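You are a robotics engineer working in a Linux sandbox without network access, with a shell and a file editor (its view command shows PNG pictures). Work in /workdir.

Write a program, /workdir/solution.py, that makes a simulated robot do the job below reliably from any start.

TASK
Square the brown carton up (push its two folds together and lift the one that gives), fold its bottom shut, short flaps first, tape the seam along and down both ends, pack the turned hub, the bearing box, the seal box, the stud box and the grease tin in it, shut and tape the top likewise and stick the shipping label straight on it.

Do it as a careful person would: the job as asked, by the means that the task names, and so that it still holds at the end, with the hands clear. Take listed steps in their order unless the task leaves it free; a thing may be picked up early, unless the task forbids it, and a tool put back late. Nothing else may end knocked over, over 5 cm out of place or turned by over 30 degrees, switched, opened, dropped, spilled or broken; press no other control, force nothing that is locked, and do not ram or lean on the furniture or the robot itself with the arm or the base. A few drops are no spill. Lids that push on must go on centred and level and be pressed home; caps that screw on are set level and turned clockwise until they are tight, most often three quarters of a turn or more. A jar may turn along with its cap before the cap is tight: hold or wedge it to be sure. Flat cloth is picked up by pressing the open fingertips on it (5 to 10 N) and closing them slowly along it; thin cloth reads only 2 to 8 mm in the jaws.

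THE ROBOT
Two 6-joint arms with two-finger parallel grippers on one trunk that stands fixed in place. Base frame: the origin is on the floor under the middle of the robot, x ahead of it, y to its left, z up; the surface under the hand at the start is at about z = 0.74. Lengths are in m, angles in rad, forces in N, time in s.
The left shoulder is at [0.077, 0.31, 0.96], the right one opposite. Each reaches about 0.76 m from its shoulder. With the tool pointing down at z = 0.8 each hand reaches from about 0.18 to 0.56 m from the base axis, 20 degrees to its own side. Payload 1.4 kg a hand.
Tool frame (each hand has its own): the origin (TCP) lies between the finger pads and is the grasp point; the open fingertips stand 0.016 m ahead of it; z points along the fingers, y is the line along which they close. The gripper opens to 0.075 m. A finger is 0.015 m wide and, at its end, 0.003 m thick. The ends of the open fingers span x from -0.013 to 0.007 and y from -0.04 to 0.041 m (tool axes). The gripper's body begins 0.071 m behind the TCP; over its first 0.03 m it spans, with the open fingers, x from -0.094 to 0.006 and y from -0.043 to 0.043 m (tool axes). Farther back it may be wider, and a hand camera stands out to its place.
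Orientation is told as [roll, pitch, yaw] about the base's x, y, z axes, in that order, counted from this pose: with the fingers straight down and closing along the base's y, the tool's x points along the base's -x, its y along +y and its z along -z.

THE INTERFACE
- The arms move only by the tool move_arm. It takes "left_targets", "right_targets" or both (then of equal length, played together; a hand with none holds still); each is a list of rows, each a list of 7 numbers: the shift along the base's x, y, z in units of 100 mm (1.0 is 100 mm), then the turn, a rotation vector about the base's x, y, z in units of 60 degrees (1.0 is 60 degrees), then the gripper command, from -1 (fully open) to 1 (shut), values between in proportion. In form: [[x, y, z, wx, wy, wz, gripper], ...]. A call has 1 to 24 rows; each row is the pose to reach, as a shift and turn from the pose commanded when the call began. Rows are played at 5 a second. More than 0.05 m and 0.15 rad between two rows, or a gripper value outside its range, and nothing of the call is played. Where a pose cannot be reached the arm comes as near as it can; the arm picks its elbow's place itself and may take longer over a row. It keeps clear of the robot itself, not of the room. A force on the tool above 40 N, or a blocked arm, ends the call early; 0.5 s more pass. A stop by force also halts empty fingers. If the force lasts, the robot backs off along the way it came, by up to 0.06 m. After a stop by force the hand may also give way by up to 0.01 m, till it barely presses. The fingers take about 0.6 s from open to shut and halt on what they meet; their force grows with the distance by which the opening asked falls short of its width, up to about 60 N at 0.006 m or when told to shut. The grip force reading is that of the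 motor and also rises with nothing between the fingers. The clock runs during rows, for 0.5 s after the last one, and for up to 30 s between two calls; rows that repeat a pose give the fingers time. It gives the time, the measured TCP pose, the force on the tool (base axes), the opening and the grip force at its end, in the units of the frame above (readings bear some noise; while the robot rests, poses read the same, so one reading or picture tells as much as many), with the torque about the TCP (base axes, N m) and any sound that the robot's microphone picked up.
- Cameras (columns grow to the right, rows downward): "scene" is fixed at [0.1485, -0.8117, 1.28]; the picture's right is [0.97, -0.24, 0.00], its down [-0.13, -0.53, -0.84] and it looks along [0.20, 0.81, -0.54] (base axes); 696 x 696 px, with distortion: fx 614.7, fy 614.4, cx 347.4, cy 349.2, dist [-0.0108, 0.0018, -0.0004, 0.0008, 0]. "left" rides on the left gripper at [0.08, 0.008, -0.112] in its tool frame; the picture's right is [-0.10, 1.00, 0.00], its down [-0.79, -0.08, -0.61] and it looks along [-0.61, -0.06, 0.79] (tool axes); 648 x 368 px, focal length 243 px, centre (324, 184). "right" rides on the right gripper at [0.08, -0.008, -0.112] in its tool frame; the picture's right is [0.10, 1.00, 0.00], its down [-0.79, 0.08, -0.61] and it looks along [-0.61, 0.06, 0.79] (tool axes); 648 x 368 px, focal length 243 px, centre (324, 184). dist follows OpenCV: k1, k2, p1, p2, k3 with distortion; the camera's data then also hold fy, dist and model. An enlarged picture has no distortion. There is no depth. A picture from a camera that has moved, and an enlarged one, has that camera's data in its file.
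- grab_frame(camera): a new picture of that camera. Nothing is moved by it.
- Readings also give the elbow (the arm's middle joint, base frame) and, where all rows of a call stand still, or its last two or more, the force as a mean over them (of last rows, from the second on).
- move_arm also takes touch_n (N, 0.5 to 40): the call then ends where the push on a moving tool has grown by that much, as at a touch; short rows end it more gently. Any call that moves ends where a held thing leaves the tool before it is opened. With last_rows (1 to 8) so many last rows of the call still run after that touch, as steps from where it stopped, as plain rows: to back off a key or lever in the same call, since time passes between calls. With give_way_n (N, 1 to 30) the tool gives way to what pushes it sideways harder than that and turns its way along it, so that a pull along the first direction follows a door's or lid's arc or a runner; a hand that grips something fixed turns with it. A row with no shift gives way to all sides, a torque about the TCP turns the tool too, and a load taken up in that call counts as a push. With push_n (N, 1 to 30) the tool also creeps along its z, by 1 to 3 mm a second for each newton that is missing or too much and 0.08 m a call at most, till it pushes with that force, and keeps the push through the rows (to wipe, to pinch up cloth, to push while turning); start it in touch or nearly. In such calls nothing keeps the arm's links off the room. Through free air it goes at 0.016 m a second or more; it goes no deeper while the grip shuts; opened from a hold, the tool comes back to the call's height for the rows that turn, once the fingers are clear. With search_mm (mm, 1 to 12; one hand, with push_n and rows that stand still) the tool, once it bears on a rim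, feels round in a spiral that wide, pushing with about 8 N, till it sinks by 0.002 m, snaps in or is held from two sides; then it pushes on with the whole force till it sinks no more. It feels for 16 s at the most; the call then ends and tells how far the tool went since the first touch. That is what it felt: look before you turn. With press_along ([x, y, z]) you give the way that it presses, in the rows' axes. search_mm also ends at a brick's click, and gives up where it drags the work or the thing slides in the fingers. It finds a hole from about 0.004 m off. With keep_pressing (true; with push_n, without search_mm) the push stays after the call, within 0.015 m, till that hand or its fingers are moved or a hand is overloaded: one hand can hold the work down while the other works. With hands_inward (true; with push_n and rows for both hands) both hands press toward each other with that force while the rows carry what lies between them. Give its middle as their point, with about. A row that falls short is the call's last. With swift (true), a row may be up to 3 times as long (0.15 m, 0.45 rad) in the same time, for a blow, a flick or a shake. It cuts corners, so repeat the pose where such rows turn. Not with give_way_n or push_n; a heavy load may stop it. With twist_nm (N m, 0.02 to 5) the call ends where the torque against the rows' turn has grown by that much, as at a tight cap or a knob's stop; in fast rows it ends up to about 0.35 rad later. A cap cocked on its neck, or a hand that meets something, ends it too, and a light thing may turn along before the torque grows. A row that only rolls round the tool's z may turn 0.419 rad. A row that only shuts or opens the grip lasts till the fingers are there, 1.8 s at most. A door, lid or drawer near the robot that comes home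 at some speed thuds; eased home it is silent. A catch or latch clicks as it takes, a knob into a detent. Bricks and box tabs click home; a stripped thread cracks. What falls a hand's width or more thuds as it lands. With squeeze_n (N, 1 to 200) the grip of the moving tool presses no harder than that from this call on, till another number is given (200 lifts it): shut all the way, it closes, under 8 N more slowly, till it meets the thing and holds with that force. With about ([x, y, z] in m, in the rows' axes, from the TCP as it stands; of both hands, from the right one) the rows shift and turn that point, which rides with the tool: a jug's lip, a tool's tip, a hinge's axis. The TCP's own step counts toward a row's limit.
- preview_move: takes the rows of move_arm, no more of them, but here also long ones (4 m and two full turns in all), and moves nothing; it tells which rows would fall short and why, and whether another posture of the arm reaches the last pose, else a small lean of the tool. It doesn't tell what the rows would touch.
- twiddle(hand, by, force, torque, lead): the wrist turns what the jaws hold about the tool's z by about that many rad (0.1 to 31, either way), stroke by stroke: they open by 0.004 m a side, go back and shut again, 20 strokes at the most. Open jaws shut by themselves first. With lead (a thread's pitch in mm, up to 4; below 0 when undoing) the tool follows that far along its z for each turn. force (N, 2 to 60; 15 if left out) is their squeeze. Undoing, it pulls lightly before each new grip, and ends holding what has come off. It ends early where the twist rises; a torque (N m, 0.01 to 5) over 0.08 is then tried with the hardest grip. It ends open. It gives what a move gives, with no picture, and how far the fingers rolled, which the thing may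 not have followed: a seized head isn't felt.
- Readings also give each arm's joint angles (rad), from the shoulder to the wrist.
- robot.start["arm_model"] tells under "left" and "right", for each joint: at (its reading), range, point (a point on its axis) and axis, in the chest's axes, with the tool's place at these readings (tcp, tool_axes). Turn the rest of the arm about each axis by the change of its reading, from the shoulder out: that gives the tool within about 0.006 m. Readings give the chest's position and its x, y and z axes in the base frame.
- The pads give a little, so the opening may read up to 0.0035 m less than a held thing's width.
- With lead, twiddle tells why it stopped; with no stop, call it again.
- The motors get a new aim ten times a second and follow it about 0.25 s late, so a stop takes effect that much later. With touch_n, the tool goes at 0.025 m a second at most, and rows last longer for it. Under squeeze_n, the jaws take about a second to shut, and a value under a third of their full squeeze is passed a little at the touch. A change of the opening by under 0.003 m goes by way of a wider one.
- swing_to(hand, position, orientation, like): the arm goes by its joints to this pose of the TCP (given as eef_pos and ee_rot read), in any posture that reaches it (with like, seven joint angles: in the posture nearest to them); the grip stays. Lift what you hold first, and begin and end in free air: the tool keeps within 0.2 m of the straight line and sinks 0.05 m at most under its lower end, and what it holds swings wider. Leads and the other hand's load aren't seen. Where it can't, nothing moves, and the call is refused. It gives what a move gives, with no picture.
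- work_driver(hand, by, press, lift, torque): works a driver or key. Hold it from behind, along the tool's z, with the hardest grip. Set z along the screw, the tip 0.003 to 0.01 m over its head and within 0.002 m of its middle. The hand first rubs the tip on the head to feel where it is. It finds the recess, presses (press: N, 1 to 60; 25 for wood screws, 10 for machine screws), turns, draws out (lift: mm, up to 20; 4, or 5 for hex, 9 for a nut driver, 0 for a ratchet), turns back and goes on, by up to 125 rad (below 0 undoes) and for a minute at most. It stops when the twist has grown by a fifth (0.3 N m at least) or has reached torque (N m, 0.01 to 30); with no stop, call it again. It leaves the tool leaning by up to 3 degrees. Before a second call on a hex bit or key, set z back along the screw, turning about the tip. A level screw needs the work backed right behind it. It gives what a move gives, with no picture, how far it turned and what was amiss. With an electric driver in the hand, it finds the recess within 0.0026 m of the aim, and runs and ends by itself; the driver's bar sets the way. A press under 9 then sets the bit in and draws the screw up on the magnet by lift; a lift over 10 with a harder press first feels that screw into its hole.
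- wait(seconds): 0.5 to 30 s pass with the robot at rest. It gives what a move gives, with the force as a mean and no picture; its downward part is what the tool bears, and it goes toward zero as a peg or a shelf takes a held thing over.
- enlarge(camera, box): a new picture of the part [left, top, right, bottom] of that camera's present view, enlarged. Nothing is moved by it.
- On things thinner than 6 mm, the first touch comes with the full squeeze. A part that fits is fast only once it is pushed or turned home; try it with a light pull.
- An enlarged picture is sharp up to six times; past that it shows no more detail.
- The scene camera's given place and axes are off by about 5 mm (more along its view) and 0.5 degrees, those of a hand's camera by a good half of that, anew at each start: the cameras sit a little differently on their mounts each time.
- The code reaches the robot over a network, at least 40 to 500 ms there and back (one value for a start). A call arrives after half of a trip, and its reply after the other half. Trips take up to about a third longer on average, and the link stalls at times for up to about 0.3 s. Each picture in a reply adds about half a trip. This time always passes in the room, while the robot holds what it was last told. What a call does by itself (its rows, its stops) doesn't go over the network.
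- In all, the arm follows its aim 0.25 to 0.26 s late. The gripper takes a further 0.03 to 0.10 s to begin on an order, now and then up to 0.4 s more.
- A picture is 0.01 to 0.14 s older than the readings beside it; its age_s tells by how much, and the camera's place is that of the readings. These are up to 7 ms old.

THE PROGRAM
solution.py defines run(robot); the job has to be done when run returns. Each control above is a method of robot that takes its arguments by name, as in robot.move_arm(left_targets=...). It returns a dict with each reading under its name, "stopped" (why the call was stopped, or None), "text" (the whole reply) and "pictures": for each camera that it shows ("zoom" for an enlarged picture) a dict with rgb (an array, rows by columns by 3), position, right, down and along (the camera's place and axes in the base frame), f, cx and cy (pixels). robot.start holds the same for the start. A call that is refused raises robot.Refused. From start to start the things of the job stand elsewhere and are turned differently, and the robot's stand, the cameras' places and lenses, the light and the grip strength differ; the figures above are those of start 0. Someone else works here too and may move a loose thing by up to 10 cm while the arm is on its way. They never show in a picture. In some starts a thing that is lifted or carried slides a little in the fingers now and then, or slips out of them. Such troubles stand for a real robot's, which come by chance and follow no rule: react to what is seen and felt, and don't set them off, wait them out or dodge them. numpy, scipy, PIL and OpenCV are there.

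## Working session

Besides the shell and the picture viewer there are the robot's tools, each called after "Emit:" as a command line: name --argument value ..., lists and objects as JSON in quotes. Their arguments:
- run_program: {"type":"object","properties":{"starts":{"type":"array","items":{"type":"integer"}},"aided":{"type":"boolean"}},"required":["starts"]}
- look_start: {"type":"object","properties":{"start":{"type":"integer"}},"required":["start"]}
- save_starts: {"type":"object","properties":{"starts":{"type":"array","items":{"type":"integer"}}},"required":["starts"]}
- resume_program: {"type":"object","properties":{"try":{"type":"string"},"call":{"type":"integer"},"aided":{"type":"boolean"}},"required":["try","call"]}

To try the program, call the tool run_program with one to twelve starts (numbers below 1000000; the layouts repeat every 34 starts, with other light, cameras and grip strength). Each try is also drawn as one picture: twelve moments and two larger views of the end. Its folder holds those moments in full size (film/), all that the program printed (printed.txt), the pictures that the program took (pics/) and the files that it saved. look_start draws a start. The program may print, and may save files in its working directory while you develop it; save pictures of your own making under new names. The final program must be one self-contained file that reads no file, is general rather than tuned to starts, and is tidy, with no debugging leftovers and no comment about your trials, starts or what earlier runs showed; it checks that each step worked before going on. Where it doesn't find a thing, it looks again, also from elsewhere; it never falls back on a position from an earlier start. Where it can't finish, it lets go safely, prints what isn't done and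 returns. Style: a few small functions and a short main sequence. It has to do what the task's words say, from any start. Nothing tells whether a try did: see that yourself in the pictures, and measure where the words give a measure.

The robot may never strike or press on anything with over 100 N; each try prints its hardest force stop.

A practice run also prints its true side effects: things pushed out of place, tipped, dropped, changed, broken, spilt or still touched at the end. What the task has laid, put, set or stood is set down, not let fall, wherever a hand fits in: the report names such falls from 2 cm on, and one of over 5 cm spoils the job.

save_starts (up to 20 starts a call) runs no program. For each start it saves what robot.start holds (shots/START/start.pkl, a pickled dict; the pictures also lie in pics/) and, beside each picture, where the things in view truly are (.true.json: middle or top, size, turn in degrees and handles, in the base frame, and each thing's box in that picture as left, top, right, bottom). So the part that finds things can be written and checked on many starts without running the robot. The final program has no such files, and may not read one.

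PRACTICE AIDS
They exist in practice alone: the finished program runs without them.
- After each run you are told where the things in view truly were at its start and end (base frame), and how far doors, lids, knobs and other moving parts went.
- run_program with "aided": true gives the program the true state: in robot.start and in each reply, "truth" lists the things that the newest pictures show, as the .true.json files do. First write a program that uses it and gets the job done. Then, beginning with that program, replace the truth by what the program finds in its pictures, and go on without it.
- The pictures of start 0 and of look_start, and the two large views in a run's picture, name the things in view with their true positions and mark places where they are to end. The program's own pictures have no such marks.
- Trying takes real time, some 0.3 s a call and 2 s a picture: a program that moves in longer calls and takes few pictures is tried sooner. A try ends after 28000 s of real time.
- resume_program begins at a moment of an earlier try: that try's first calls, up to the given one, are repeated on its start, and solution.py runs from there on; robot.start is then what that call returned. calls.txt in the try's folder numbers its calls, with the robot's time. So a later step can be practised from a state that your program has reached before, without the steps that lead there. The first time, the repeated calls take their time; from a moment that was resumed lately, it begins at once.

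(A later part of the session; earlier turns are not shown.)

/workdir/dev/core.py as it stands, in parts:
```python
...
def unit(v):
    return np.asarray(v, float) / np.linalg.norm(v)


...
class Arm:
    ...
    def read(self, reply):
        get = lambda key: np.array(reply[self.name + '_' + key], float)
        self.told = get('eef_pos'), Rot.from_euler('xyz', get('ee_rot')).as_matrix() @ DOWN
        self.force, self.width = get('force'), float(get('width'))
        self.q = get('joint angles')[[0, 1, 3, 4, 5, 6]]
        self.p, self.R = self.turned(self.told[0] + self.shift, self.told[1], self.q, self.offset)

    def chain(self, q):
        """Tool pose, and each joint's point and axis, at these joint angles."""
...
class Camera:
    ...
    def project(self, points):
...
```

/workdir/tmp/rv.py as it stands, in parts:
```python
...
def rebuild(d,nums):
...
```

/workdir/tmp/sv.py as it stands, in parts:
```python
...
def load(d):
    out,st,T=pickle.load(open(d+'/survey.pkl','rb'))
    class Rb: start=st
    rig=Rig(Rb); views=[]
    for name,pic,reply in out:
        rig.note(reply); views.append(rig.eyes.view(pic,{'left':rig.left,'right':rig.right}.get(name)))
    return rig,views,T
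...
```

```bash
cd /workdir && cat dev/plan.py dev/e1.py dev/e2.py dev/truth.py; cat tmp/rv.py tmp/off.py
```

```text
SEALED = np.repeat([0.0, 90.0], 4)


def near_spots(x, y, way, ways):
    """Spots round a favoured one, the nearest first."""
    spots = [Spot((x + dx, y + dy), way + by) for dx in np.arange(-0.04, 0.101, 0.02) for dy in np.arange(-0.16, 0.121, 0.02) for by in ways]
    return sorted(spots, key=Spot((x, y), way).off)


def room(rig, carton):
    """How far (dm) a carton stays from the things that remain in their places."""
    return 10 * clearance(carton.boards(), rig.others(('table', 'carton', *GOODS)))


def footing(rig, spot):
    """How far (dm) a standing carton stays from the table's near edge."""
    return 10 * (cuboid(spot.block((LONG, WIDE, HIGH)))[:, 0].min() - rig.low[0])


def both_ends_up(spot):
    return Carton(spot, True, 90, np.zeros(8)), Carton(spot, True, 90, SEALED)


def opening_station(rig):
    def eases(spot):
        yield 10 * (min(spot(0.018, -0.132)[0], spot(0.28, -0.03)[0]) - rig.low[0]) - 0.04
        yield from (room(rig, flat_carton(spot.moved(0, v)).opened(wall)) - 0.05 for wall, v in ((138, 0.02), (90, 0.02), (2, 0)))
        yield from (opening_hands(rig, spot.moved(0, v), gaping)[2] for gaping, v in ((True, 0.008), (False, 0)))
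        tube = flat_carton(spot.moved(0, 0.015)).opened(90)
        yield Carry(rig, tube, tube.rolled(rig.folding)).ease
    return best_of(near_spots(max(rig.low[0] + 0.15, 0.43), -0.17, -90, (0, -10, 10, -20, -30)), eases, 0.07)


def folding_station(rig):
    """Where the short flaps are folded and the goods are packed."""
    def eases(spot):
        upturned, upright = both_ends_up(spot)
        yield footing(rig, spot) - 0.08
        yield room(rig, upright.bent((1, 3), -80)) - 0.1
        yield from (rig.ease(rig.right, berth_aim(upright, name, up, 0), rig.others(['carton', 'table'])) for name in BERTHS for up in (0, 0.09))
        for carton, first in ((upright, -60), (upturned, -25)):
            yield from (ease for _, ease in short_styles(rig, carton, ((first,), (30,), (70,), (140,))).values())
        taped, lying = both_ends_up(rig.taping), upright._replace(standing=False)
        yield from (Carry(rig, *ends).ease for ends in ((taped[0], lying), (lying, upright), (upright, taped[1]), (upturned, taped[0])))
    return best_of(near_spots(max(rig.low[0] + 0.13, 0.41), -0.17, -85, (0, -10, 10, -20)), eases, 0.06)


def taping_station(rig):
    """Where the long flaps are folded and taped."""
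    L, R = rig.arms

    def eases(spot):
        yield footing(rig, spot) + 0.12
        yield room(rig, both_ends_up(spot)[1]) - 0.1
        for carton in both_ends_up(spot)[::-1]:
            near = rig.others(['carton', 'roll', 'handle'])
            yield from (rig.ease(L, aim, near) for aim in (steadying_aim(carton, 0, 15, 3), astride_aim(carton, 0, 0.03, 16)))
            hold_gun(rig, REVERSED)
            rolling = [rig.ease(R, roller_aim(rig, carton, *pose), near) for pose in ROLLER_WAY]
            R.work_with(FINGERTIP)
            yield from rolling
            yield from (ease for _, ease in long_styles(rig, carton).values())
        yield from (Carry(rig, carton, carton).ease for carton in both_ends_up(spot))
    return best_of(near_spots(max(rig.low[0] + 0.12, 0.4), -0.2, -50, (0, -8, 8, -16)), eases, 0.06)


def plan_stations(rig):
    """Choose where to work on the carton; gives the zones that have to be free of goods."""
    things = rig.blocks
    rig.blocks = {name: block for name, block in things.items() if name not in GOODS}
    rig.taping, c = taping_station(rig)
    rig.folding, b = folding_station(rig)
    rig.opening, a = opening_station(rig)
    log('plan', *('%.2f,%.2f,%.0f e%.2f |' % (*s.at[:2], s.heading, e) for s, e in ((rig.opening, a), (rig.folding, b), (rig.taping, c))))  # DEV
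    rig.blocks = things
    dragged = [rig.carton.base.toward(rig.opening, share).block((0.39, 0.27, 0.1), 0.075) for share in (0.3, 0.6, 1)]
    return dragged + [rig.opening.block((0.38, 0.32, 0.1), 0, -0.01), rig.folding.block((0.4, 0.24, 0.1)), rig.taping.block((0.36, 0.22, 0.1))]


def plan(rig):
    edge=rig.low[0]
    stash={k:rig.blocks.pop(k) for k in GOODS}
    rig.S0,e=opening_station(rig); log('plan',rig.S0.at,rig.S0.heading,e)
    rig.blocks.update(stash)
    rig.S1=Spot((max(edge+.13,.41),-.17),-85); rig.S2=Spot((max(edge+.12,.40),-.2),-50)
def ready(r):
    r.rest=gun_rest(r); move_gun(r,r.rest); plan(r)
def run(robot):
    run_steps(robot,[('survey',survey),('ready',ready),('square',lambda r:square(r,r.S0)),
      ('stand',lambda r:(carry(r,r.carton._replace(spot=r.S1,standing=True,wall=90),90,.025),bring(r,r.S1))),
      ('short',lambda r:fold_short(r)),('toS2',lambda r:bring(r,r.S2)),('long',fold_long),
      ('take',lambda r:(park(r,r.left),take_gun(r,REVERSED))),('hold',hold_flaps),('tape',run_tape),('lay',lambda r:(park(r,r.left),lay_gun(r,r.rest)))])


def late(r):
    things=r.blocks; r.blocks={k:v for k,v in things.items() if k not in GOODS}
    r.taping=taping_station(r)[0]; r.folding=folding_station(r)[0]; r.blocks=things
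    park(r,r.right)
    stow(r,[r.folding.block((0.4, 0.24, 0.1)), r.taping.block((0.36, 0.22, 0.1))])
def spread(r):
    bring(r,r.folding); until(r,'spread',lambda:max(r.carton.flaps[[1,3]])<-22,lambda:spread_short(r),3)
def packer(name): return lambda rig: until(rig, f'pack the {name}', lambda: name not in rig.goods, lambda: pack_good(rig, name), 4)
def run(robot):
    run_steps(robot,[('end',late),('flip1',lambda r:roll_over(r,r.folding)),('flip2',lambda r:roll_over(r,r.folding)),('spread',spread),
      *[(n.split()[0],packer(n)) for n in BERTHS],('short2',fold_short)])


# ---- aided stand-ins for the eyes (development only) ----
EDGES=[.216,.21,.33,.296,.288,.316,.32,.296,.308,.224,.288,.288,.28,.236,.22,.308,.22,.32,.30,.224,.32,.24,.316,.264,.316,.32,.268,.26,.32,.316,.32,.296,.288,.264]
def wrap(d,about,period): return (d-about+period/2)%period-period/2+about
def seen(rig,name):
    for c in ('scene','left','right'):
        t=things(rig,c)
        if name in t: return t
    return {}
def survey(rig):
    rig.edge=EDGES[start_no()%34]
    rig.blocks['table']=Block(vec(rig.edge+.4,0,TABLE-.1),np.eye(3),vec(.4,1,.1))
    rig.blocks['card']=Block(vec(rig.edge+.43,-.2,TABLE+.15),np.eye(3),vec(.1,.3,.15))
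    t={}
    for c in ('scene','left','right'):
        t.update({v['name']:v for v in json.load(open('/workdir/shots/%d/pics/000_%s.true.json'%(start_no()%34,c)))['things']})
    if rig.robot.start['time']>1: t.update(things(rig,'scene'))
    l=t['shipping label']; rig.label=Spot(l['centre'],wrap(l['yaw']+90,0,180))
    rig.blocks['feeder']=rig.label.block((.15,.12,.078),.025)
    rig.goods={}
    for k in GOODS:
        if k in t: note_good(rig,k,Spot(t[k]['centre'],t[k]['yaw']))
def note_good(rig,k,spot):
    rig.goods[k]=spot; rig.blocks[k]=spot.block(GOODS[k])
def see_good(rig,arm,k):
    t=things(rig,arm.name)
    if k not in t: t=seen(rig,k)
    log('good',k,t.get(k))
    if k in t: note_good(rig,k,Spot(t[k]['centre'],t[k]['yaw']))
    return rig.goods[k]
def see_gun(rig):
    t=things(rig,'right').get('red tape gun'); log('gun',t)
    return t and Spot(t['centre'],t['yaw'])
def see_box(rig,state_,guess,tag=''):
    t=seen(rig,'brown carton'); c=t['brown carton']
    log('##',last_pic(),tag or state_,'front',c.get('centre'),'yaw',c.get('yaw'),'tilt',c.get('tilt'),' '.join('%s=%s'%(''.join(w[0] for w in k.split()),v['now']) for k,v in sorted(t.items()) if 'now' in v))
    s=Spot(c['centre'],wrap(c['yaw'],guess.heading,180))
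    th=[v['now'] if 'back' not in k else 180-v['now'] for k,v in t.items() if k.endswith('wall')]; sn,co=sincos(th[0] if th else 90)
    rig.now={k:v['now'] for k,v in t.items() if 'now' in v}; rig.wall=th[0] if th else 90
    if state_=='lying': s=Spot(s(-.0735*co),s.heading)
    if state_=='down': s=Spot(s(-.0735*co,.0735*sn),s.heading)
    if state_=='up':
        sg=np.sign((guess.at-s.at)@s.n); s=Spot(s(0,.0735*sg),s.heading)
    log('   box',s.at[:2],s.heading,'off',((s.at-guess.at)@guess.R*1000)[:2].round(),round(s.heading-guess.heading))
    rig.box=s; rig.blocks['carton']=carton_block(s,state_)
    return s
def shot(rig,tag,p,size=.45):
    log('shot',last_pic(),tag); zoom_at(rig,'scene',Camera(rig.robot.start['pictures']['scene']),p,size)
def flaps(rig,tag): state(rig,tag)
exec(open('/workdir/tmp/vis.py').read())
log=lambda *a:print(*a)
def records(d):
    out=[]; f=open(d+'/views.pkl','rb')
    while True:
        try: out.append(pickle.load(f))
        except EOFError: return out
def rebuild(d,nums):
    class Rb: start=pickle.load(open(d+'/start.pkl','rb'))
    rig=Rig(Rb); views=[]
    for name,pic,holder,reply,errors,held,c,T in records(d):
        if int(name.split('_')[0]) not in nums: continue
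        rig.eyes.errors=0*errors; rig.eyes.learn(errors,[]); rig.note(reply)
        for a,h in zip(rig.arms,held): a.held=h
        pic=dict(pic,rgb=cv2.imread('%s/pics/%s.png'%(d,name))[:,:,::-1].copy())
        views.append(rig.eyes.view(pic,{'left':rig.left,'right':rig.right}.get(holder)))
        carton=c and Carton(Spot(c[0],c[1]),*c[2:])
    return rig,views,carton,T
import sys,pickle,os,json,time,glob
for f in ('core','eyes','rig','shapes','look','see')+tuple(os.environ.get('PARTS','box').split()): exec(open('/workdir/dev/%s.py'%f).read())
np.set_printoptions(precision=3,suppress=True,linewidth=200)
log=check_carton=check_spot=lambda *a:None
def wrap(d,p): return (d+p/2)%p-p/2
EDGES=[.22,.22,.37,.27,.27,.32,.32,.27,.32,.22,.27,.27,.27,.22,.22,.32,.22,.32,.27,.22,.32,.22,.32,.27,.32,.32,.27,.27,.32,.32,.32,.27,.27,.27]
def truth(i):
    T={}
    for c in ('scene','left','right'): T.update({v['name']:v for v in json.load(open('/workdir/shots/%d/pics/000_%s.true.json'%(i,c)))['things']})
    for d in glob.glob('/workdir/runs/047_start%d/survey.pkl'%(i+34)): T.update(pickle.load(open(d,'rb'))[2])
    return T
def layout(i):
    st=pickle.load(open('/workdir/shots/%d/start.pkl'%i,'rb'))
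    class Rb: start=st
    rig=Rig(Rb); T=truth(i); rig.goods={}; e=EDGES[i]
    if 'brown carton' in T: c=T['brown carton']; base=Spot(c['centre'],c['yaw'])
    else:
        c=T['brown carton back wall']['centre']; base=Spot((c[0],c[1]+.15),-90)
    note_carton(rig,flat_carton(base))
    g=T.get('red tape gun'); note_gun(rig,Spot(g['centre'],g['yaw']) if g else Spot((base.at[0]+.04,base.at[1]-.39),5)); rig.gun_home=rig.gun
    l=T['shipping label']; note_label(rig,Spot(l['centre'],wrap(l['yaw']+90,180)))
    for k in GOODS:
        if k in T: note_good(rig,k,Spot(T[k]['centre'],T[k]['yaw']))
    rig.low,rig.high=vec(e,-.95),vec(e+(.34 if i==0 else .38 if i==10 else .42),.35)
    rig.blocks['table'] = Block(vec(rig.low[0] + 0.4, 0, TABLE - 0.1), np.eye(3), vec(0.4, 1, 0.1))
    rig.blocks['leaflet'] = Block(vec(rig.high[0] + 0.11, 0, TABLE + 0.14), np.eye(3), vec(0.1, 1, 0.14))
    return rig
```

```bash
cd /workdir && cat dev/eyes.py dev/look.py; cat tmp/vis.py
```

```text
TABLE_TINT = vec(-0.185, 0.225)
Fit = namedtuple('Fit', 'numbers spread quality errors moves')
CAMERA_DOUBT = np.r_[np.tile([0.012, 0.015, 0.02, 0.04, 0.03, 0.05] + [0.003] * 3 + [0.0015] * 3 + [0.004] * 3, 2), [0.006] * 3, [0.009] * 3]
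CUBE = np.array([(x, y, z) for x in (-1, 1) for y in (-1, 1) for z in (-1, 1)], float)
BALL = np.array([v / np.linalg.norm(v) for v in np.mgrid[-1:2, -1:2, -1:2].reshape(3, -1).T if v.any()])
FINGER = np.array([(0.008, -0.002, 0.019), (-0.012, -0.002, 0.019), (0.008, 0.005, 0.019), (0.008, -0.002, -0.07),
                   (0.008, 0.028, -0.05), (-0.075, -0.002, -0.065), (-0.075, 0.03, -0.065)])
PALM = Block(vec(-0.044, 0, -0.085), np.eye(3), vec(0.052, 0.056, 0.018))


def ramp(value, low, high):
    return np.clip((value - low) / (high - low), 0, 1)


def cuboid(block):
    return block.at + (CUBE * block.half) @ block.R.T


def drum(spot, radius, low, high, u=0.0, v=0.0):
    """The corners of an upright cylinder."""
    return np.array([spot(u + radius * c, v + radius * s, z) for s, c in map(sincos, range(0, 360, 20)) for z in (low, high)])


class View(Camera):
    """A picture sorted by colour, with the part that the robot leaves open and the ways its camera may be off."""

    def __init__(self, picture, pivot, basis, doubt):
        super().__init__(picture)
        self.pivot, self.basis, self.doubt = pivot, basis, np.repeat(doubt, 3)
        logs = np.log(cv2.GaussianBlur(self.rgb.astype(np.float32), (0, 0), 0.6) + 4)
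        self.light, tint = logs.mean(axis=2), logs[..., ::2] - logs[..., 1:2]
        bluish = (np.abs(tint - TABLE_TINT) < 0.11).all(axis=2) & (self.light > 3.8)
        if bluish.mean() > 0.02:
            tint = tint + TABLE_TINT - np.median(tint[bluish], axis=0)
        self.light -= np.median(self.light[bluish]) if bluish.mean() > 0.02 else 4.6
        self.tint, self.maps, self.open = tint, {}, np.pad(np.ones_like(self.light)[3:-3, 3:-3], 3)

    def hide(self, points):
        """Leave out what lies behind the hull of these points."""
        points = points[(points - self.at) @ self.R[:, 2] > 0.02]
        if len(points) > 2:
            cv2.fillConvexPoly(self.open, cv2.convexHull(self.project(points).astype(np.int32)), 0)

    def share(self, colour):
        """How surely each pixel has this colour."""
        if colour not in self.maps:
            self.maps[colour] = COLOURS[colour](*np.moveaxis(self.tint, 2, 0), self.light).astype(np.float32)
        return self.maps[colour]

    def sees(self, points):
        return sample(self.open, self.project(points)) * ((points - self.at) @ self.R[:, 2] > 0.03)

    def moved(self, by):
        view, R = copy(self), Rot.from_rotvec(by[3:]).as_matrix()
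        view.at, view.R, view.pivot = self.pivot + R @ (self.at - self.pivot) + by[:3], R @ self.R, self.pivot + by[:3]
        return view


def hued(hue, spread, strength):
    def share(red, blue, light):
        off = np.abs((np.degrees(np.arctan2(blue, red)) - hue + 180) % 360 - 180)
        return ramp(off, spread + 6, spread - 6) * ramp(np.hypot(red, blue), 0.6 * strength, 1.4 * strength)
    return share


def table_like(red, blue, light):
    return ramp(np.hypot(red - 1.1 * TABLE_TINT[0], blue - 1.1 * TABLE_TINT[1]), 0.24, 0.12)


COLOURS = {'brown': hued(-52, 22, 0.18), 'red': hued(-5, 20, 0.45), 'yellow': hued(-80, 10, 0.5),
           'green': hued(-145, 25, 0.3), 'blue': hued(130, 20, 0.58), 'table': table_like,
           'thing': lambda *pixel: 1 - table_like(*pixel),
           'white': lambda red, blue, light: ramp(np.hypot(red, blue), 0.22, 0.12) * ramp(light, 0.15, 0.5),
           'grey': lambda red, blue, light: ramp(np.hypot(red, blue), 0.2, 0.1) * ramp(light, -0.7, -0.4),
           'dark': lambda red, blue, light: ramp(light, -0.05, -0.4)}


def first_hits(eye, rays, hulls):
    """Which hull each ray meets first (-1 for none), and how far along it."""
    depths = np.full((len(hulls) + 1, len(rays)), 1e3)
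    for k, hull in enumerate(hulls):
        slope = rays @ hull.equations[:, :3].T + 1e-12
        depth = -(hull.equations @ np.r_[eye, 1]) / slope
        enter, leave = np.where(slope < 0, depth, 0).max(axis=1), np.where(slope > 0, depth, 1e3).min(axis=1)
        depths[k + 1] = np.where(np.maximum(enter, 0) < leave, enter, 2e3)
    return depths.argmin(axis=0) - 1, depths.min(axis=0)


def contour(view, solids, hulls, spacing=0.006):
    """Points on the visible outlines of solids: as mixes of all corners, with pixel, normal and what lies to each side."""
    corners = np.vstack([points for points, _ in solids])
    rows, first = [], 0
    for k, hull in enumerate(hulls):
        front = hull.equations @ np.r_[view.at, 1] > 0
        for face, side in zip(*np.nonzero(front[:, None] & ~front[hull.neighbors])):
            i, j = np.delete(hull.simplices[face], side) + first
            if np.cross(corners[i] - view.at, corners[j] - view.at) @ (hull.points.mean(axis=0) - view.at) < 0:
                i, j = j, i
            count = int(np.linalg.norm(corners[i] - corners[j]) / spacing + 0.3)
            rows += [(k, i, j, (step + 0.5) / count) for step in range(count)]
        first += len(hull.points)
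    own, i, j, part = np.reshape(rows, (-1, 4)).T
    mix = np.eye(len(corners))[i.astype(int)] * (1 - part[:, None]) + np.eye(len(corners))[j.astype(int)] * part[:, None]
    points = mix @ corners
    pixel = view.project(points)
    along = view.project(points + 0.01 * (corners[j.astype(int)] - corners[i.astype(int)])) - pixel
    normal = along[:, ::-1] * (1, -1) / (np.linalg.norm(along, axis=1, keepdims=True) + 1e-9)
    seen = view.sees(points) > 0.5
    if not seen.any():
        return mix[seen], pixel[seen], normal[seen], own[seen], own[seen]
    mix, pixel, normal, own = mix[seen], pixel[seen], normal[seen], own[seen]
    inner, near = first_hits(view.at, view.rays(pixel - 0.05 * normal), hulls)
    outer, far = first_hits(view.at, view.rays(pixel + 2.5 * normal), hulls)
    colours = np.array([colour for _, colour in solids] + ['none'])
    seen = (inner == own) & (far > near + np.where(colours[inner] == colours[outer], 0.012, -0.001))
    return mix[seen], pixel[seen], normal[seen], inner[seen], outer[seen]


def sample(image, pixels):
    return map_coordinates(image, (pixels[..., 1], pixels[..., 0]), order=1, mode='nearest', prefilter=False)


def find_edges(view, solids, hulls, reach):
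    """For points on the outlines, where the picture has the edge that belongs there, and how clearly."""
    mix, pixel, normal, inner, outer = contour(view, solids, hulls)
    if not len(mix):
        return mix, pixel, normal, np.zeros(0)
    steps = np.arange(-reach - 3, reach + 3.1, 0.5)
    lines = pixel[:, None] + steps[:, None] * normal[:, None]
    drop = lambda values: uniform_filter1d(values[:, :-6] - values[:, 6:], 5, axis=1)
    colours = np.array([colour for _, colour in solids] + ['none'])
    clear = 0.6 * ramp(np.abs(drop(sample(view.light, lines))), 0.03, 0.3) * (reach < 7)
    for colour in set(colours[inner]):
        outline = (colours[inner] == colour) & (colours[outer] != colour)
        if outline.any():
            clear[outline] = drop(sample(view.share(colour), lines[outline]))
    clear, steps = clear * sample(view.open, lines)[:, 3:-3], steps[3:-3]
    best = (clear * (1 - 0.35 * np.abs(steps / reach))).argmax(axis=1)
    peak = np.maximum(clear - 0.7 * clear[np.arange(len(best)), best, None], 0) * (np.abs(steps - steps[best, None]) < 2.6)
    offset = peak @ steps / (peak.sum(axis=1) + 1e-9)
    return mix, pixel + offset[:, None] * normal, normal, ramp(clear[np.arange(len(best)), best], 0.15, 0.6)


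def fit(views, model, guess, doubt, reaches=(20, 12, 6, 4, 3), shared=0.0):
    """Adjust a model's numbers, and the cameras, till its outlines lie on the edges in the pictures.

    Gives the numbers, their spread, the share of the outline that was found and the cameras' shared errors."""
    count = len(guess)
    lift = np.hstack([np.vstack([view.basis for view in views]) * shared,
                      np.diag(np.concatenate([view.doubt for view in views]))]).reshape(len(views), 6, -1)
    x = np.zeros(count + lift.shape[2])
    for reach in reaches:
        numbers, moves = guess + doubt * x[:count], lift @ x[count:]
        solids = model(numbers)
        hulls = [ConvexHull(points) for points, _ in solids]
        edges = [find_edges(view.moved(move), solids, hulls, reach) for view, move in zip(views, moves)]
        clear = np.concatenate([edge[3] for edge in edges])

        def misses(solids, moves):
            corners = np.vstack([points for points, _ in solids])
            return np.concatenate([((view.moved(move).project(mix @ corners) - found) * normal).sum(axis=1)
                                   for view, move, (mix, found, normal, _) in zip(views, moves, edges)])

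        miss = misses(solids, moves)
        by_number = [(misses(model(numbers + step), moves) - miss) * 100 for step in np.diag(doubt) / 100]
        by_move = [(misses(solids, moves + step) - miss) * 1e4 for step in np.eye(6) / 1e4]
        by_move = np.einsum('kn,nkj->jn', by_move, np.repeat(lift, [len(edge[3]) for edge in edges], axis=0))
        slope, step = np.vstack([*by_number, by_move]), np.zeros(len(x))
        for width in np.geomspace(reach, reach / 4, 6):
            weight = clear / (1 + ((miss + step @ slope) / width) ** 2) ** 2 / (2 + reach ** 2 / 4)
            spread = np.linalg.inv((slope * weight) @ slope.T + np.eye(len(x)))
            step = -spread @ ((slope * weight) @ miss + x)
        x = x + step
    slack = [max(2, 0.002 * view.K[0, 0] / np.linalg.norm(solids[0][0][0] - view.at)) for view in views]
    found = clear * (np.abs(miss + step @ slope) < np.repeat(slack, [len(edge[3]) for edge in edges]))
    return Fit(guess + doubt * x[:count], doubt * np.sqrt(np.diag(spread)[:count]), found.sum() / (len(found) + 10),
               shared * x[count:count + len(CAMERA_DOUBT)], lift @ x[count:])


class Eyes:
    """The three cameras, with what is known of their errors: each arm's joints and mount, and the fixed one's place."""

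    def __init__(self, robot, arms):
        self.robot, self.arms, self.errors = robot, arms, np.zeros(len(CAMERA_DOUBT))
        self.usual = {arm: arm.levers(arm.solve(vec(0.38, arm.shoulder[1] / 2, 0.88), facing(0, 10))[0])[0] for arm in arms}
        self.scene = Camera(robot.start['pictures']['scene'])

    def view(self, picture, holder=None):
        basis, at = np.zeros((6, len(self.errors))), np.array(picture['position'], float)
        if holder:
            (pivot, R), (shifts, turns), none = holder.told, holder.levers(holder.q), np.zeros((3, 3))
            first = 15 * self.arms.index(holder)
            basis[:, first:first + 15] = np.block([[shifts - self.usual[holder], np.eye(3), R, np.cross(R.T, pivot - at).T],
                                                   [turns, none, none, R]])
            view = View(picture, pivot, basis, vec(0.0015, 0.006) * (1 + 0.5 * holder.load[0] + 0.3 * np.linalg.norm(holder.aim.push)))
            for side in (1, -1):
                view.hide(pivot + (FINGER * (1, side, 1) + side * holder.width / 2 * Y) @ R.T)
            view.hide(pivot + cuboid(PALM) @ R.T)
        else:
            basis[:, 30:] = np.eye(6)
            view = View(picture, at, basis, (0.0005, 0.0005))
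        view = view.moved(basis @ self.errors)
        for arm in self.arms:
            balls = arm.held if arm is holder else arm.balls(arm.q, jaws(arm.width))
            for ball in np.c_[arm.p + balls[:, :3] @ arm.R.T, balls[:, 3]] if arm is holder else balls:
                view.hide(ball[:3] + 1.1 * ball[3] * BALL)
        return view

    def hand(self, arm):
        return self.view(self.robot.grab_frame(camera=arm.name)['pictures'][arm.name], arm)

    def fixed(self):
        return self.view(self.robot.grab_frame(camera='scene')['pictures']['scene'])

    def close_up(self, at, size=0.5):
        """The fixed camera's view of a place, enlarged."""
        whole = vec(*self.scene.rgb.shape[1::-1])
        half = np.minimum(whole / whole.max() * size / 2 * self.scene.K[0, 0] / np.linalg.norm(at - self.scene.at), whole / 2)
        middle = np.clip(self.scene.project(at), half, whole - half)
        box = [int(v) for v in (*(middle - half), *(middle + half))]
        return self.view(self.robot.enlarge(camera='scene', box=box)['pictures']['zoom'])

    def learn(self, errors, views):
        """Take over newly found errors; gives the views set right."""
        self.errors = self.errors + errors
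        for k, arm in enumerate(self.arms):
            arm.offset = self.errors[15 * k:15 * k + 6]
            arm.shift = self.errors[15 * k + 6:15 * k + 9] - self.usual[arm] @ arm.offset
        return [view.moved(view.basis @ errors) for view in views]
def ring(radius, z, count=8):
    return np.array([ORIGIN(radius * c, radius * s, z) for s, c in map(sincos, np.arange(count) * 360 / count)])


def inside(solids):
    """A few points well within each solid, with its colour."""
    few = lambda points: points[::2] if len(points) == 8 else points[1::6]
    return [(0.7 * few(points) + 0.3 * points.mean(axis=0), colour) for points, colour in solids]


def coloured(views, points, colour):
    """How surely these points have a colour, by all views that show them."""
    total = seen = 0.0
    for view in views:
        weight = view.sees(points)
        total, seen = total + weight * sample(view.share(colour), view.project(points)), seen + weight
    return total / (seen + 0.3)


def search(views, probes, places, headings):
    """The spot, of these places and headings, at which most probes (points and their colour) are right, and its score."""
    scores = [np.mean([np.log(0.05 + coloured(views, places[:, None] + (points - ORIGIN.at) @ turn(Z, way).T, colour).mean(axis=1))
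                       for points, colour in probes], axis=0) for way in headings]
    k, j = np.unravel_index(np.argmax(scores), np.shape(scores))
    return Spot(places[j], headings[k]), float(np.exp(scores[k][j]))


def around(spot, reach, step):
    """Places on the table round a spot."""
    shifts = np.arange(-round(reach / step), round(reach / step) + 1) * step
    return spot.at + np.array([(x, y, 0) for x in shifts for y in shifts if np.hypot(x, y) <= reach + step / 2])


def table_places(step):
    return np.array([(x, y, TABLE) for x in np.arange(0.2, 0.78, step) for y in np.arange(-0.8, 0.52, step)])


def clear_of(places, blocks):
    """The places that lie on none of these blocks."""
    for at, R, half in blocks:
        places = places[(np.abs((places - at) @ R)[:, :2] > half[:2] + 0.015).any(axis=1)]
    return places


def find(views, probes, solids, places, headings, turns=(0,)):
    """Where a thing stands: its colours lead to it and its outline has to fit. None if it is not seen."""
    for _ in range(4):
        start, score = search(views, probes, places, headings)
        start, score = search(views, probes, around(start, 0.012, 0.004), start.heading + vec(-7, 0, 7)[:len(headings)])
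        found = max((fit(views, lambda x: solids(Spot(x, x[2])), vec(*start.at[:2], start.heading + by),
                         vec(0.02, 0.02, 20), (10, 6, 4, 3, 3)) for by in turns), key=lambda found: found.quality)
        log('find', found.numbers, 'score %.2f q %.2f' % (score, found.quality))  # DEV
        if score > 0.35 and found.quality > 0.4:
            return Spot(found.numbers, found.numbers[2])
        places = clear_of(places, [start.block((0.03, 0.03, 0.03))])
    return None


def find_good(views, name, places):
    height = GOODS[name][2]
    rim = ring(0.015, height) if name in ROUND else np.vstack([ring(0.026, height), ring(0.024, 0.006)])
    probes = [(rim, PAINT[name]), (ring(0.014, height), 'thing')] + [(ring(0.045, 0), 'table')] * (name == 'turned hub')
    turns = [0] if name in ROUND else range(0, 180 if name == 'stud box' else 90, 30)
    return find(views, probes, lambda spot: good_solids(name, spot), places, [0], turns)


def find_gun(views, places, headings):
    probes = inside(lying_gun(ORIGIN))[1::2] + [(ring(0.046, 0.054) + (0.037, 0.0085, 0), 'brown')]
    return find(views, probes, lying_gun, places, headings)


def find_label(views, places, headings):
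    paper = np.array([ORIGIN(u, v, LABEL_HEIGHT) for u in (-0.04, 0.0, 0.04) for v in (-0.024, 0.024)])
    beside = np.array([ORIGIN(u, v, 0.07) for u, v in ((0, -0.043), (0, 0.043), (0.04, -0.043), (0.04, 0.043), (0.065, 0))])
    return find(views, [(paper, 'white'), (beside, 'dark')], label_solids, places, headings)


def free_table(views, flat, things):
    """The least and greatest x and y of the table in front of the leaflet."""
    xs, ys = np.arange(0.15, 0.85, 0.004), np.arange(-0.95, 0.65, 0.01)
    places = np.array([[(x, y, TABLE) for y in ys] for x in xs])
    bare = np.all([(np.abs((places - at) @ R)[..., :2] > half[:2] + 0.01).any(axis=2) for at, R, half in things], axis=0)
    blue, near = coloured(views, places, 'table'), bare & (np.abs(ys - flat.at[1] - 0.05) < 0.35)
    rows = (blue * near).sum(axis=1) / near.sum(axis=1)
    edge = xs[np.argmax(rows[3:] - rows[:-3]) + 2]
    white = ((coloured(views, places, 'white') > 0.5) & near).sum(axis=1)
    sides = ys[blue[(xs > edge) & (xs < edge + 0.3)].mean(axis=0) > 0.3]
    return vec(edge, sides.min()), vec(min(xs[(white > 5) & (xs > edge + 0.25)], default=0.85), sides.max())


def within(places, low, high):
    return places[((places[:, :2] > low) & (places[:, :2] < high)).all(axis=1)]


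def find_flat(views):
    """The flat carton, and what its outline tells of the cameras' errors."""
    flat = flat_carton(ORIGIN)._replace(spot=ORIGIN)
    spot, _ = search(views, [(np.vstack([points for points, _ in inside(flat.solids())])[::2], 'brown')],
                     table_places(0.025), range(-135, -44, 15))
    found = fit(views, lambda x: flat._replace(spot=Spot(x, x[2])).solids(), vec(*spot.at[:2], spot.heading),
                vec(0.03, 0.03, 15), (36, 26, 18, 12, 8, 5, 3, 3), CAMERA_DOUBT)
    return flat._replace(spot=Spot(found.numbers, found.numbers[2])), found


def fit_carton(views, carton, loose=True):
    """The carton adjusted to the pictures, and the share of its outline that they show."""
    made = lambda x: carton._replace(spot=Spot(x, x[2]), wall=max(x[3], 0.5), flaps=np.r_[x[4:], carton.flaps[4:]])
    found = fit(views, lambda x: made(x).solids(), vec(*carton.spot.at[:2], carton.spot.heading, carton.wall, *carton.flaps[:4]),
                vec(0.02, 0.02, 10, 10, *np.where(loose * carton.standing, [20] * 4, 1.5)), (24, 16, 10, 6, 4, 3))
    return made(found.numbers), found.quality


def find_carton(views, guesses, loose):
    """The guess that fits best; if none does, the carton is sought farther afield. None if it is not seen."""
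    carton, quality = max((fit_carton(views, guess, loose) for guess in guesses), key=lambda found: found[1])
    log('carton q %.2f' % quality)  # DEV
    if quality < 0.6:
        points = np.vstack([points for points, _ in inside(carton._replace(spot=ORIGIN).solids())])[::2]
        spot = search(views, [(points, 'brown')], around(guesses[0].spot, 0.13, 0.015),
                      guesses[0].spot.heading + np.arange(-30, 31, 10))[0]
        carton, quality = max([(carton, quality)] + [fit_carton(views, guess._replace(spot=spot), loose) for guess in guesses]
                              + [fit_carton(views, guess) for guess in guesses[0].variants()],
                              key=lambda found: found[1])
        log('carton sought q %.2f' % quality)  # DEV
    return carton if quality > 0.45 else None
import sys,pickle,os,json,time,glob
for f in ('core','eyes','rig','shapes','look'): exec(open('/workdir/dev/%s.py'%f).read())
np.set_printoptions(precision=3,suppress=True,linewidth=200)
def draw(view,solids,reach=3,k=2):
    im=cv2.resize(view.rgb[:,:,::-1],None,fx=k,fy=k,interpolation=cv2.INTER_CUBIC)
    hulls=[ConvexHull(p) for p,_ in solids]
    mix,pixel,normal,inner,outer=contour(view,solids,hulls)
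    _,found,_,clear=find_edges(view,solids,hulls,reach)
    for p,f,c in zip(pixel,found,clear):
        ok=c>.3 and np.linalg.norm(p-f)<1.5
        cv2.circle(im,tuple(int(v*8) for v in ((p+.5)*k-.5)),10,(0,255,0) if ok else (0,0,255),-1,cv2.LINE_AA,3)
    return im
def grid(ims,cols,out='/workdir/tmp/a.png',scale=1):
    ims=[cv2.resize(i,None,fx=scale,fy=scale,interpolation=cv2.INTER_AREA) for i in ims]
    h=max(i.shape[0] for i in ims); w=max(i.shape[1] for i in ims)
    big=np.zeros((h*-(-len(ims)//cols),w*cols,3),np.uint8)
    for n,i in enumerate(ims): big[n//cols*h:n//cols*h+i.shape[0],n%cols*w:n%cols*w+i.shape[1]]=i
    cv2.imwrite(out,big)
def loadpic(png):
    d=json.load(open(png[:-4]+'.json')); d['rgb']=cv2.imread(png)[:,:,::-1].copy(); return d
```

```bash
cd /workdir && tail -30 runs/056_start41/trace.txt | cut -c1-220; ls runs/056_start41/pics | tail -12; ls runs/056_start41/film; ls runs | tail -5
```

```text
R t831 at 320,-300,991 e 0,0,1 d 0,0,0 F 1,0,1 w74.8 c4/1 
L t834 at 328,23,1009 e -2,3,-1 d 0,1,0 F 1,-1,1 w74.8 c10/4 
L t838 at 300,303,1060 e 0,3,0 d 0,0,0 F 1,-1,0 w74.8 c4/3 
R t841 at 321,-62,1030 e 1,-2,0 d 0,0,0 F -1,-2,-2 w74.8 c6/1 
find [ 0.429  0.123 90.192] score 0.56 q 0.67
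# bearing  0.429,0.123,90 err 5,-3,-1
R t847 at 434,120,774 e 0,-2,-1 d 0,0,0 F -2,-5,2 w74.8 c8/1 
R t848 at 435,123,777 e 1,1,2 d 0,0,0 F 2,4,0 w74.8 c7/1 
R t849 at 433,120,770 e -1,-2,-5 d 0,0,0 F 1,1,0 w74.8 c10/1 
R t850 at 435,123,775 e 1,1,0 d 0,0,0 F -2,-2,0 w74.8 c8/1 
R t852 at 436,124,751 e 2,2,6 d 0,0,0 F -3,-4,1 w74.8 c7/1 
R t853 at 434,124,745 e 0,2,0 d 0,0,0 F 2,4,1 w74.8 c6/1 
R t854 at 434,123,745 e 0,1,0 d 0,0,0 F 1,1,1 w51.4 c6/1 
grip bearing box 0.0514
R t856 at 434,122,811 e 0,0,-4 d 0,0,0 F -2,-5,0 w51.4 c11/1 
R t860 at 431,-240,937 e -2,1,2 d 0,0,0 F -2,-2,-3 w51.4 c4/1 
carton q 0.85
## 555 0.413,-0.169,-75 w92 [ -3 -47  -1 -45] err 6,-4,-0 bbf=90 fbf=90 ltf=-46 rbf=90 rtf=-45
R t863 at 432,-241,897 e -1,1,2 d 0,0,0 F 0,0,0 w51.4 c3/1 
R t864 at 432,-242,895 e 0,0,0 d 0,0,0 F 0,1,-1 w51.4 c4/1 
R t866 at 450,-234,775 e 17,8,12 d 2,-4,0 F -2,-1,0 w51.4 c18/4  the right forearm leant on something, up to 5 N:
R t867 at 451,-233,774 e 18,9,11 d 2,-4,0 F 0,-1,2 w51.4 c35/7  the right forearm leant on something, up to 9 N:
R t869 at 455,-231,771 e 22,10,8 d 2,-5,0 F -2,-1,3 w51.4 c55/12  the right forearm leant on something, up to 13 N:
R t870 at 464,-227,772 e 31,15,9 d 4,-7,0 F 1,0,-1 w51.4 c84/19 stopped in row 1 (right hand): the arm was blocked (forearm on something outside); the commanded pose is now the measured one the right forearm leant on som
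R t871 at 463,-227,772 e 0,0,0 d 0,0,0 F -1,0,-2 w51.4 c5/1 
note pack the bearing box stopped in row 1 (right hand): the arm was blocked (forearm on something outside); the commanded pose is now the measured one
L t874 at 290,307,1167 e -2,4,-1 d 0,0,0 F 0,0,2 w74.8 c8/3 
carton q 0.81
## 566 0.419,-0.165,-75 w92 [ -2 -47  -2 -45] err 5,-4,-0 bbf=90 fbf=90 lbf=90 lw=88 rbf=90 rtf=-45
note FAIL bearing Stuck('could not pack the bearing box') [('until', 1140)]
553_zoom.json
553_zoom.png
554_left.json
554_left.png
555_right.json
555_right.png
564_zoom.json
564_zoom.png
565_left.json
565_left.png
566_right.json
566_right.png
00_411s.png
01_433s.png
02_485s.png
03_510s.png
04_538s.png
05_595s.png
06_627s.png
07_698s.png
08_736s.png
09_775s.png
10_842s.png
11_876s.png
052_start41
053_start41
054_start41
055_start41
056_start41
```

View /workdir/runs/056_start41/pics/564_zoom.png

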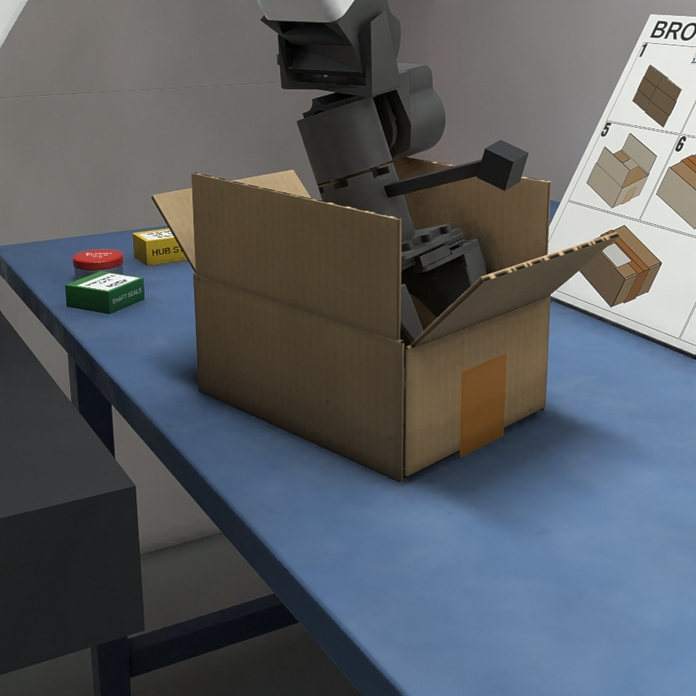

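View /workdir/runs/056_start41/film/11_876s.png

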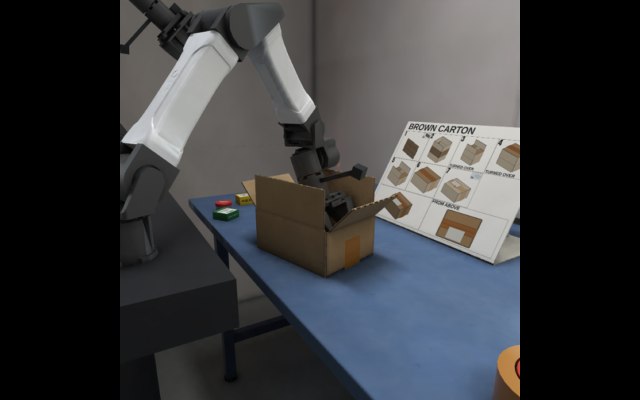

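```bash
cd /workdir && cat > tmp/o1.py <<'E'
exec(open('/workdir/tmp/rv.py').read())
rig,views,carton,T=rebuild('runs/056_start41',[564])
v=views[0]; R=rig.right
im=cv2.resize(v.rgb[:,:,::-1],None,fx=1.5,fy=1.5)
p,Rr,pts,axes=R.chain(R.q+R.offset)
sh=R.p-p
def P(x): return tuple(int(c*1.5) for c in v.project(x))
for k in (3,4,5):
    cv2.circle(im,P(pts[k]+sh),4,(0,0,255),-1); cv2.line(im,P(pts[k]+sh),P(pts[k]+sh+.05*axes[k]),(0,255,255),2); cv2.putText(im,str(k),P(pts[k]+sh),0,.6,(0,255,0),2)
    print(k,pts[k]+sh,axes[k])
w=R.p-.1665*R.R[:,2]-.0437*R.R[:,0]; cv2.circle(im,P(w),5,(255,0,0),-1); print('w',w,(w-carton.spot.at)@carton.spot.R, carton.rim, R.q, R.R)
for d in np.arange(-.08,.081,.02):
    c=w+d*axes[4]; cv2.circle(im,P(c),2,(255,255,0),-1)
for d in (-.04,.04):
    c=w+d*axes[4]; e1=unit(np.cross(axes[4],Z)); e2=np.cross(axes[4],e1)
    cv2.polylines(im,[np.array([P(c+.029*(e1*co+e2*s)) for s,co in map(sincos,range(0,360,15))])],True,(255,0,255),1)
cv2.imwrite('tmp/a.png',im[:600,200:1000])
E
python3 tmp/o1.py
```

```text
3 [ 0.413 -0.139  1.004] [-0.423  0.906 -0.   ]
4 [ 0.454 -0.12   0.933] [-0.904 -0.422 -0.069]
5 [ 0.425 -0.146  0.897] [ 0.196 -0.266 -0.944]
w [ 0.418 -0.137  0.93 ] [-0.029  0.012  0.19 ] 0.0935 [ 0.438  0.696  1.784  0.588  1.897 -1.401] [[ 0.202 -0.96   0.196]
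 [-0.931 -0.25  -0.267]
 [ 0.305 -0.128 -0.944]]
```

View /workdir/tmp/a.png

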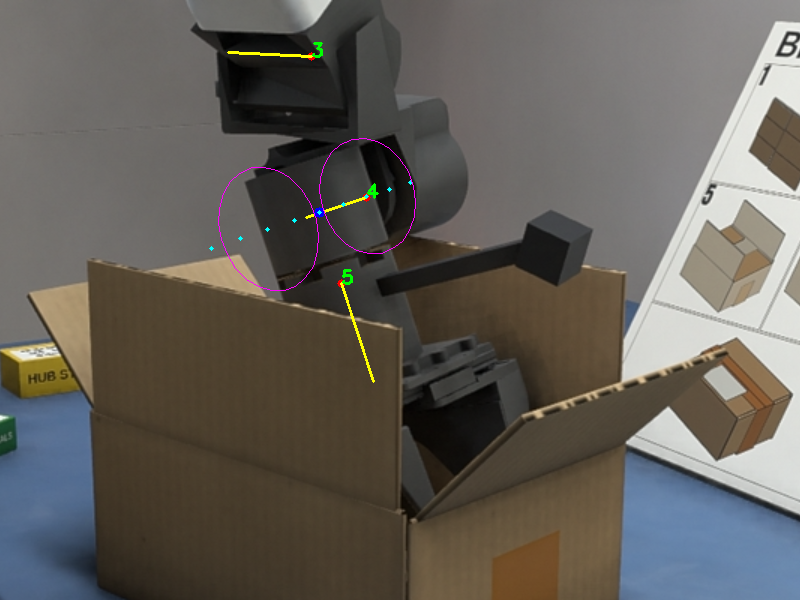

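```bash
cd /workdir && grep -l "leant on" runs/*/trace.txt; grep -h "leant on" runs/05[0-5]*/trace.txt | cut -c1-200 | head; cat shots/7/pics/000_left.true.json | python3 -c "
import json,sys
for t in json.load(sys.stdin)['things']:
    if 'label' in t['name'] or 'feed' in t['name']: print(t)"; ls runs/050_start41/pics | grep png | head -14; grep -n "shipping" runs/050_start41/trace.txt
```

```text
runs/031_start0/trace.txt
runs/031_start59/trace.txt
runs/031_start7/trace.txt
runs/032_start0/trace.txt
runs/032_start35/trace.txt
runs/032_start59/trace.txt
runs/033_start35/trace.txt
runs/033_start41/trace.txt
runs/035_start59/trace.txt
runs/043_start59/trace.txt
runs/056_start41/trace.txt
{'name': 'shipping label', 'centre': [0.568, 0.11, 0.815], 'size': [0.064, 0.1, 0.0], 'yaw': -90.0, 'tilt': 0, 'foot_top_z': [0.814, 0.816], 'box': [329, 227, 365, 264]}
000_left.png
000_right.png
000_scene.png
004_left.png
005_right.png
009_left.png
010_right.png
014_left.png
015_right.png
019_left.png
020_right.png
021_scene.png
025_zoom.png
026_right.png
14:# shipping 0.571,0.107,-91 err 3,-3,-1
```

```bash
cd /workdir && python3 - <<'E'
import cv2,glob
fs=sorted(glob.glob('runs/050_start41/pics/*.png'))[:12]
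print(fs)
import numpy as np
ims=[cv2.imread(f) for f in fs if 'left' in f][:4]
cv2.imwrite('tmp/a.png',np.vstack([np.hstack(ims[:2]),np.hstack(ims[2:4])]))
E
```

```text
['runs/050_start41/pics/000_left.png', 'runs/050_start41/pics/000_right.png', 'runs/050_start41/pics/000_scene.png', 'runs/050_start41/pics/004_left.png', 'runs/050_start41/pics/005_right.png', 'runs/050_start41/pics/009_left.png', 'runs/050_start41/pics/010_right.png', 'runs/050_start41/pics/014_left.png', 'runs/050_start41/pics/015_right.png', 'runs/050_start41/pics/019_left.png', 'runs/050_start41/pics/020_right.png', 'runs/050_start41/pics/021_scene.png']
```

View /workdir/tmp/a.png

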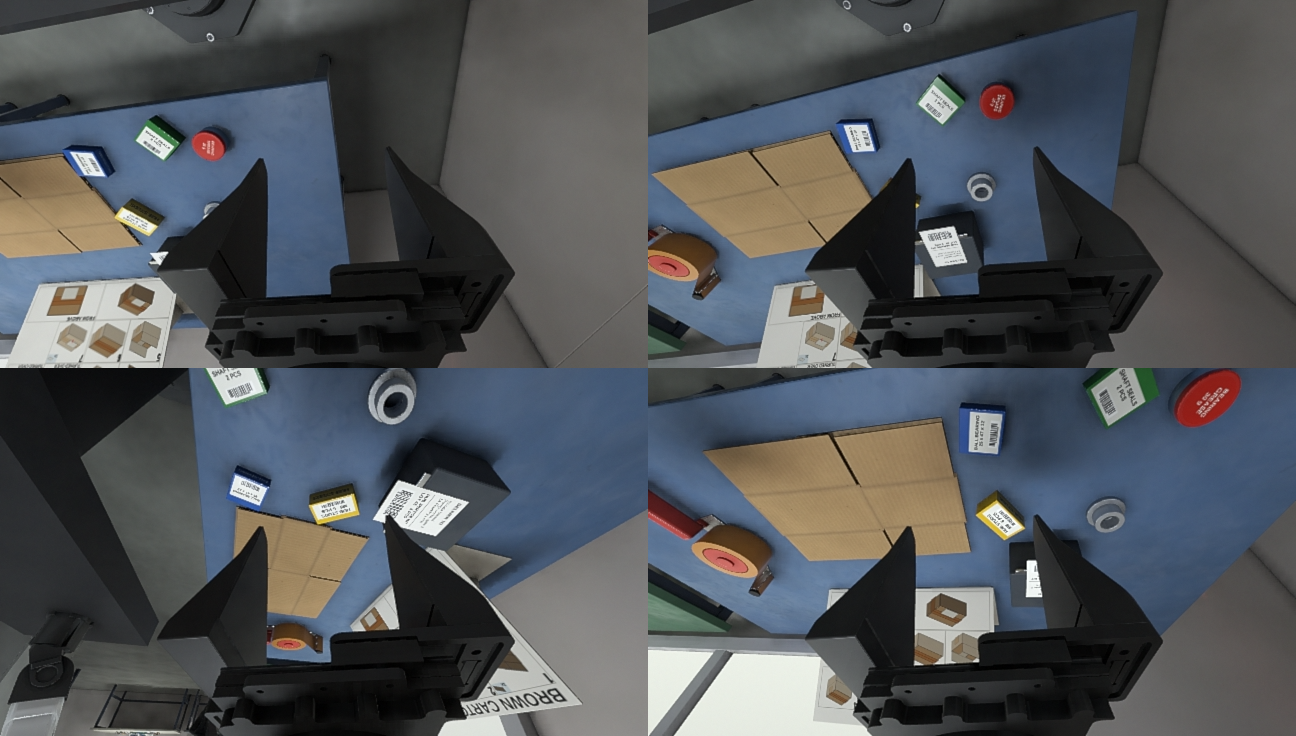

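```bash
cd /workdir && ls runs/00[3-9]*/pics/*zoom*.png | head -12; grep -h "leant on" runs/043_start59/trace.txt runs/035_start59/trace.txt | cut -c1-220 | head -4; python3 - <<'E'
import cv2,numpy as np
a=cv2.imread('runs/050_start41/pics/014_left.png')[60:220,350:530]
b=cv2.imread('runs/056_start41/film/11_876s.png')[115:270,370:525]
a=cv2.resize(a,None,fx=3.5,fy=3.5,interpolation=cv2.INTER_CUBIC); b=cv2.resize(b,(560,560),interpolation=cv2.INTER_CUBIC)
cv2.imwrite('tmp/a.png',np.hstack([a,b]))
E
```

```text
L t293 at 401,-155,939 e -83,3,9 d 14,7,41 F 0,1,4 w60.0  left hand out of reach, approached as far as the arm can:row 4 (row 4: the arm would meet the other arm; short by 0.006 m and 0.0 rad) the left forearm leant on s
R t294 at 441,-233,884 e 26,-66,-38 d 13,16,-5 F 2,-4,-3 w21.5  right hand out of reach, approached as far as the arm can:row 1 (row 1: the arm would meet the other arm; short by 0.009 m and 0.017 rad) the left forearm l
L t298 at 455,-149,910 e -28,9,0 d 7,7,2 F -8,4,25 w0.0  the left forearm leant on something, up to 4 N: stops so far:1
R t218 at 391,-203,898 e -12,-62,-24 d -6,3,-10 F 8,-7,-2 w21.9  the left forearm leant on something, up to 10 N:ls: cannot access 'runs/00[3-9]*/pics/*zoom*.png': No such file or directory
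```

View /workdir/tmp/a.png

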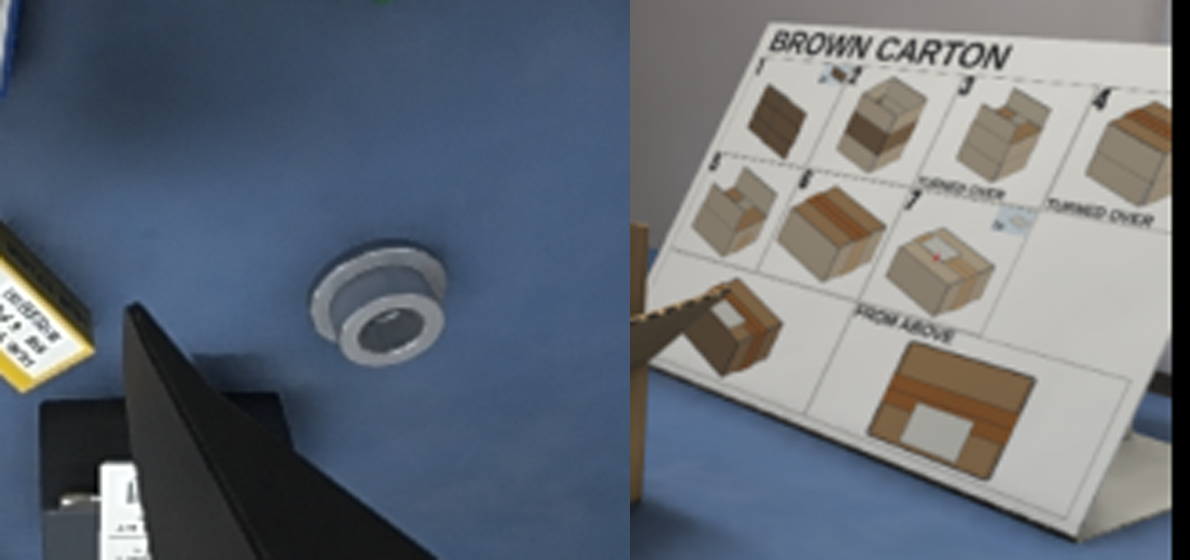

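```bash
cd /workdir && python3 - <<'E'
import cv2,numpy as np
a=cv2.imread('runs/050_start41/pics/009_left.png')[55:205,360:520]
a=cv2.resize(a,None,fx=3.6,fy=3.6,interpolation=cv2.INTER_CUBIC)
b=cv2.imread('shots/7/pics/000_scene.png')[200:290,305:401]
b=cv2.resize(b,(576,540),interpolation=cv2.INTER_CUBIC)
g=lambda x:(255*(x/255.)**.6).astype(np.uint8)
cv2.imwrite('tmp/a.png',g(np.hstack([a,b])))
E
```

```text
(no output)
```

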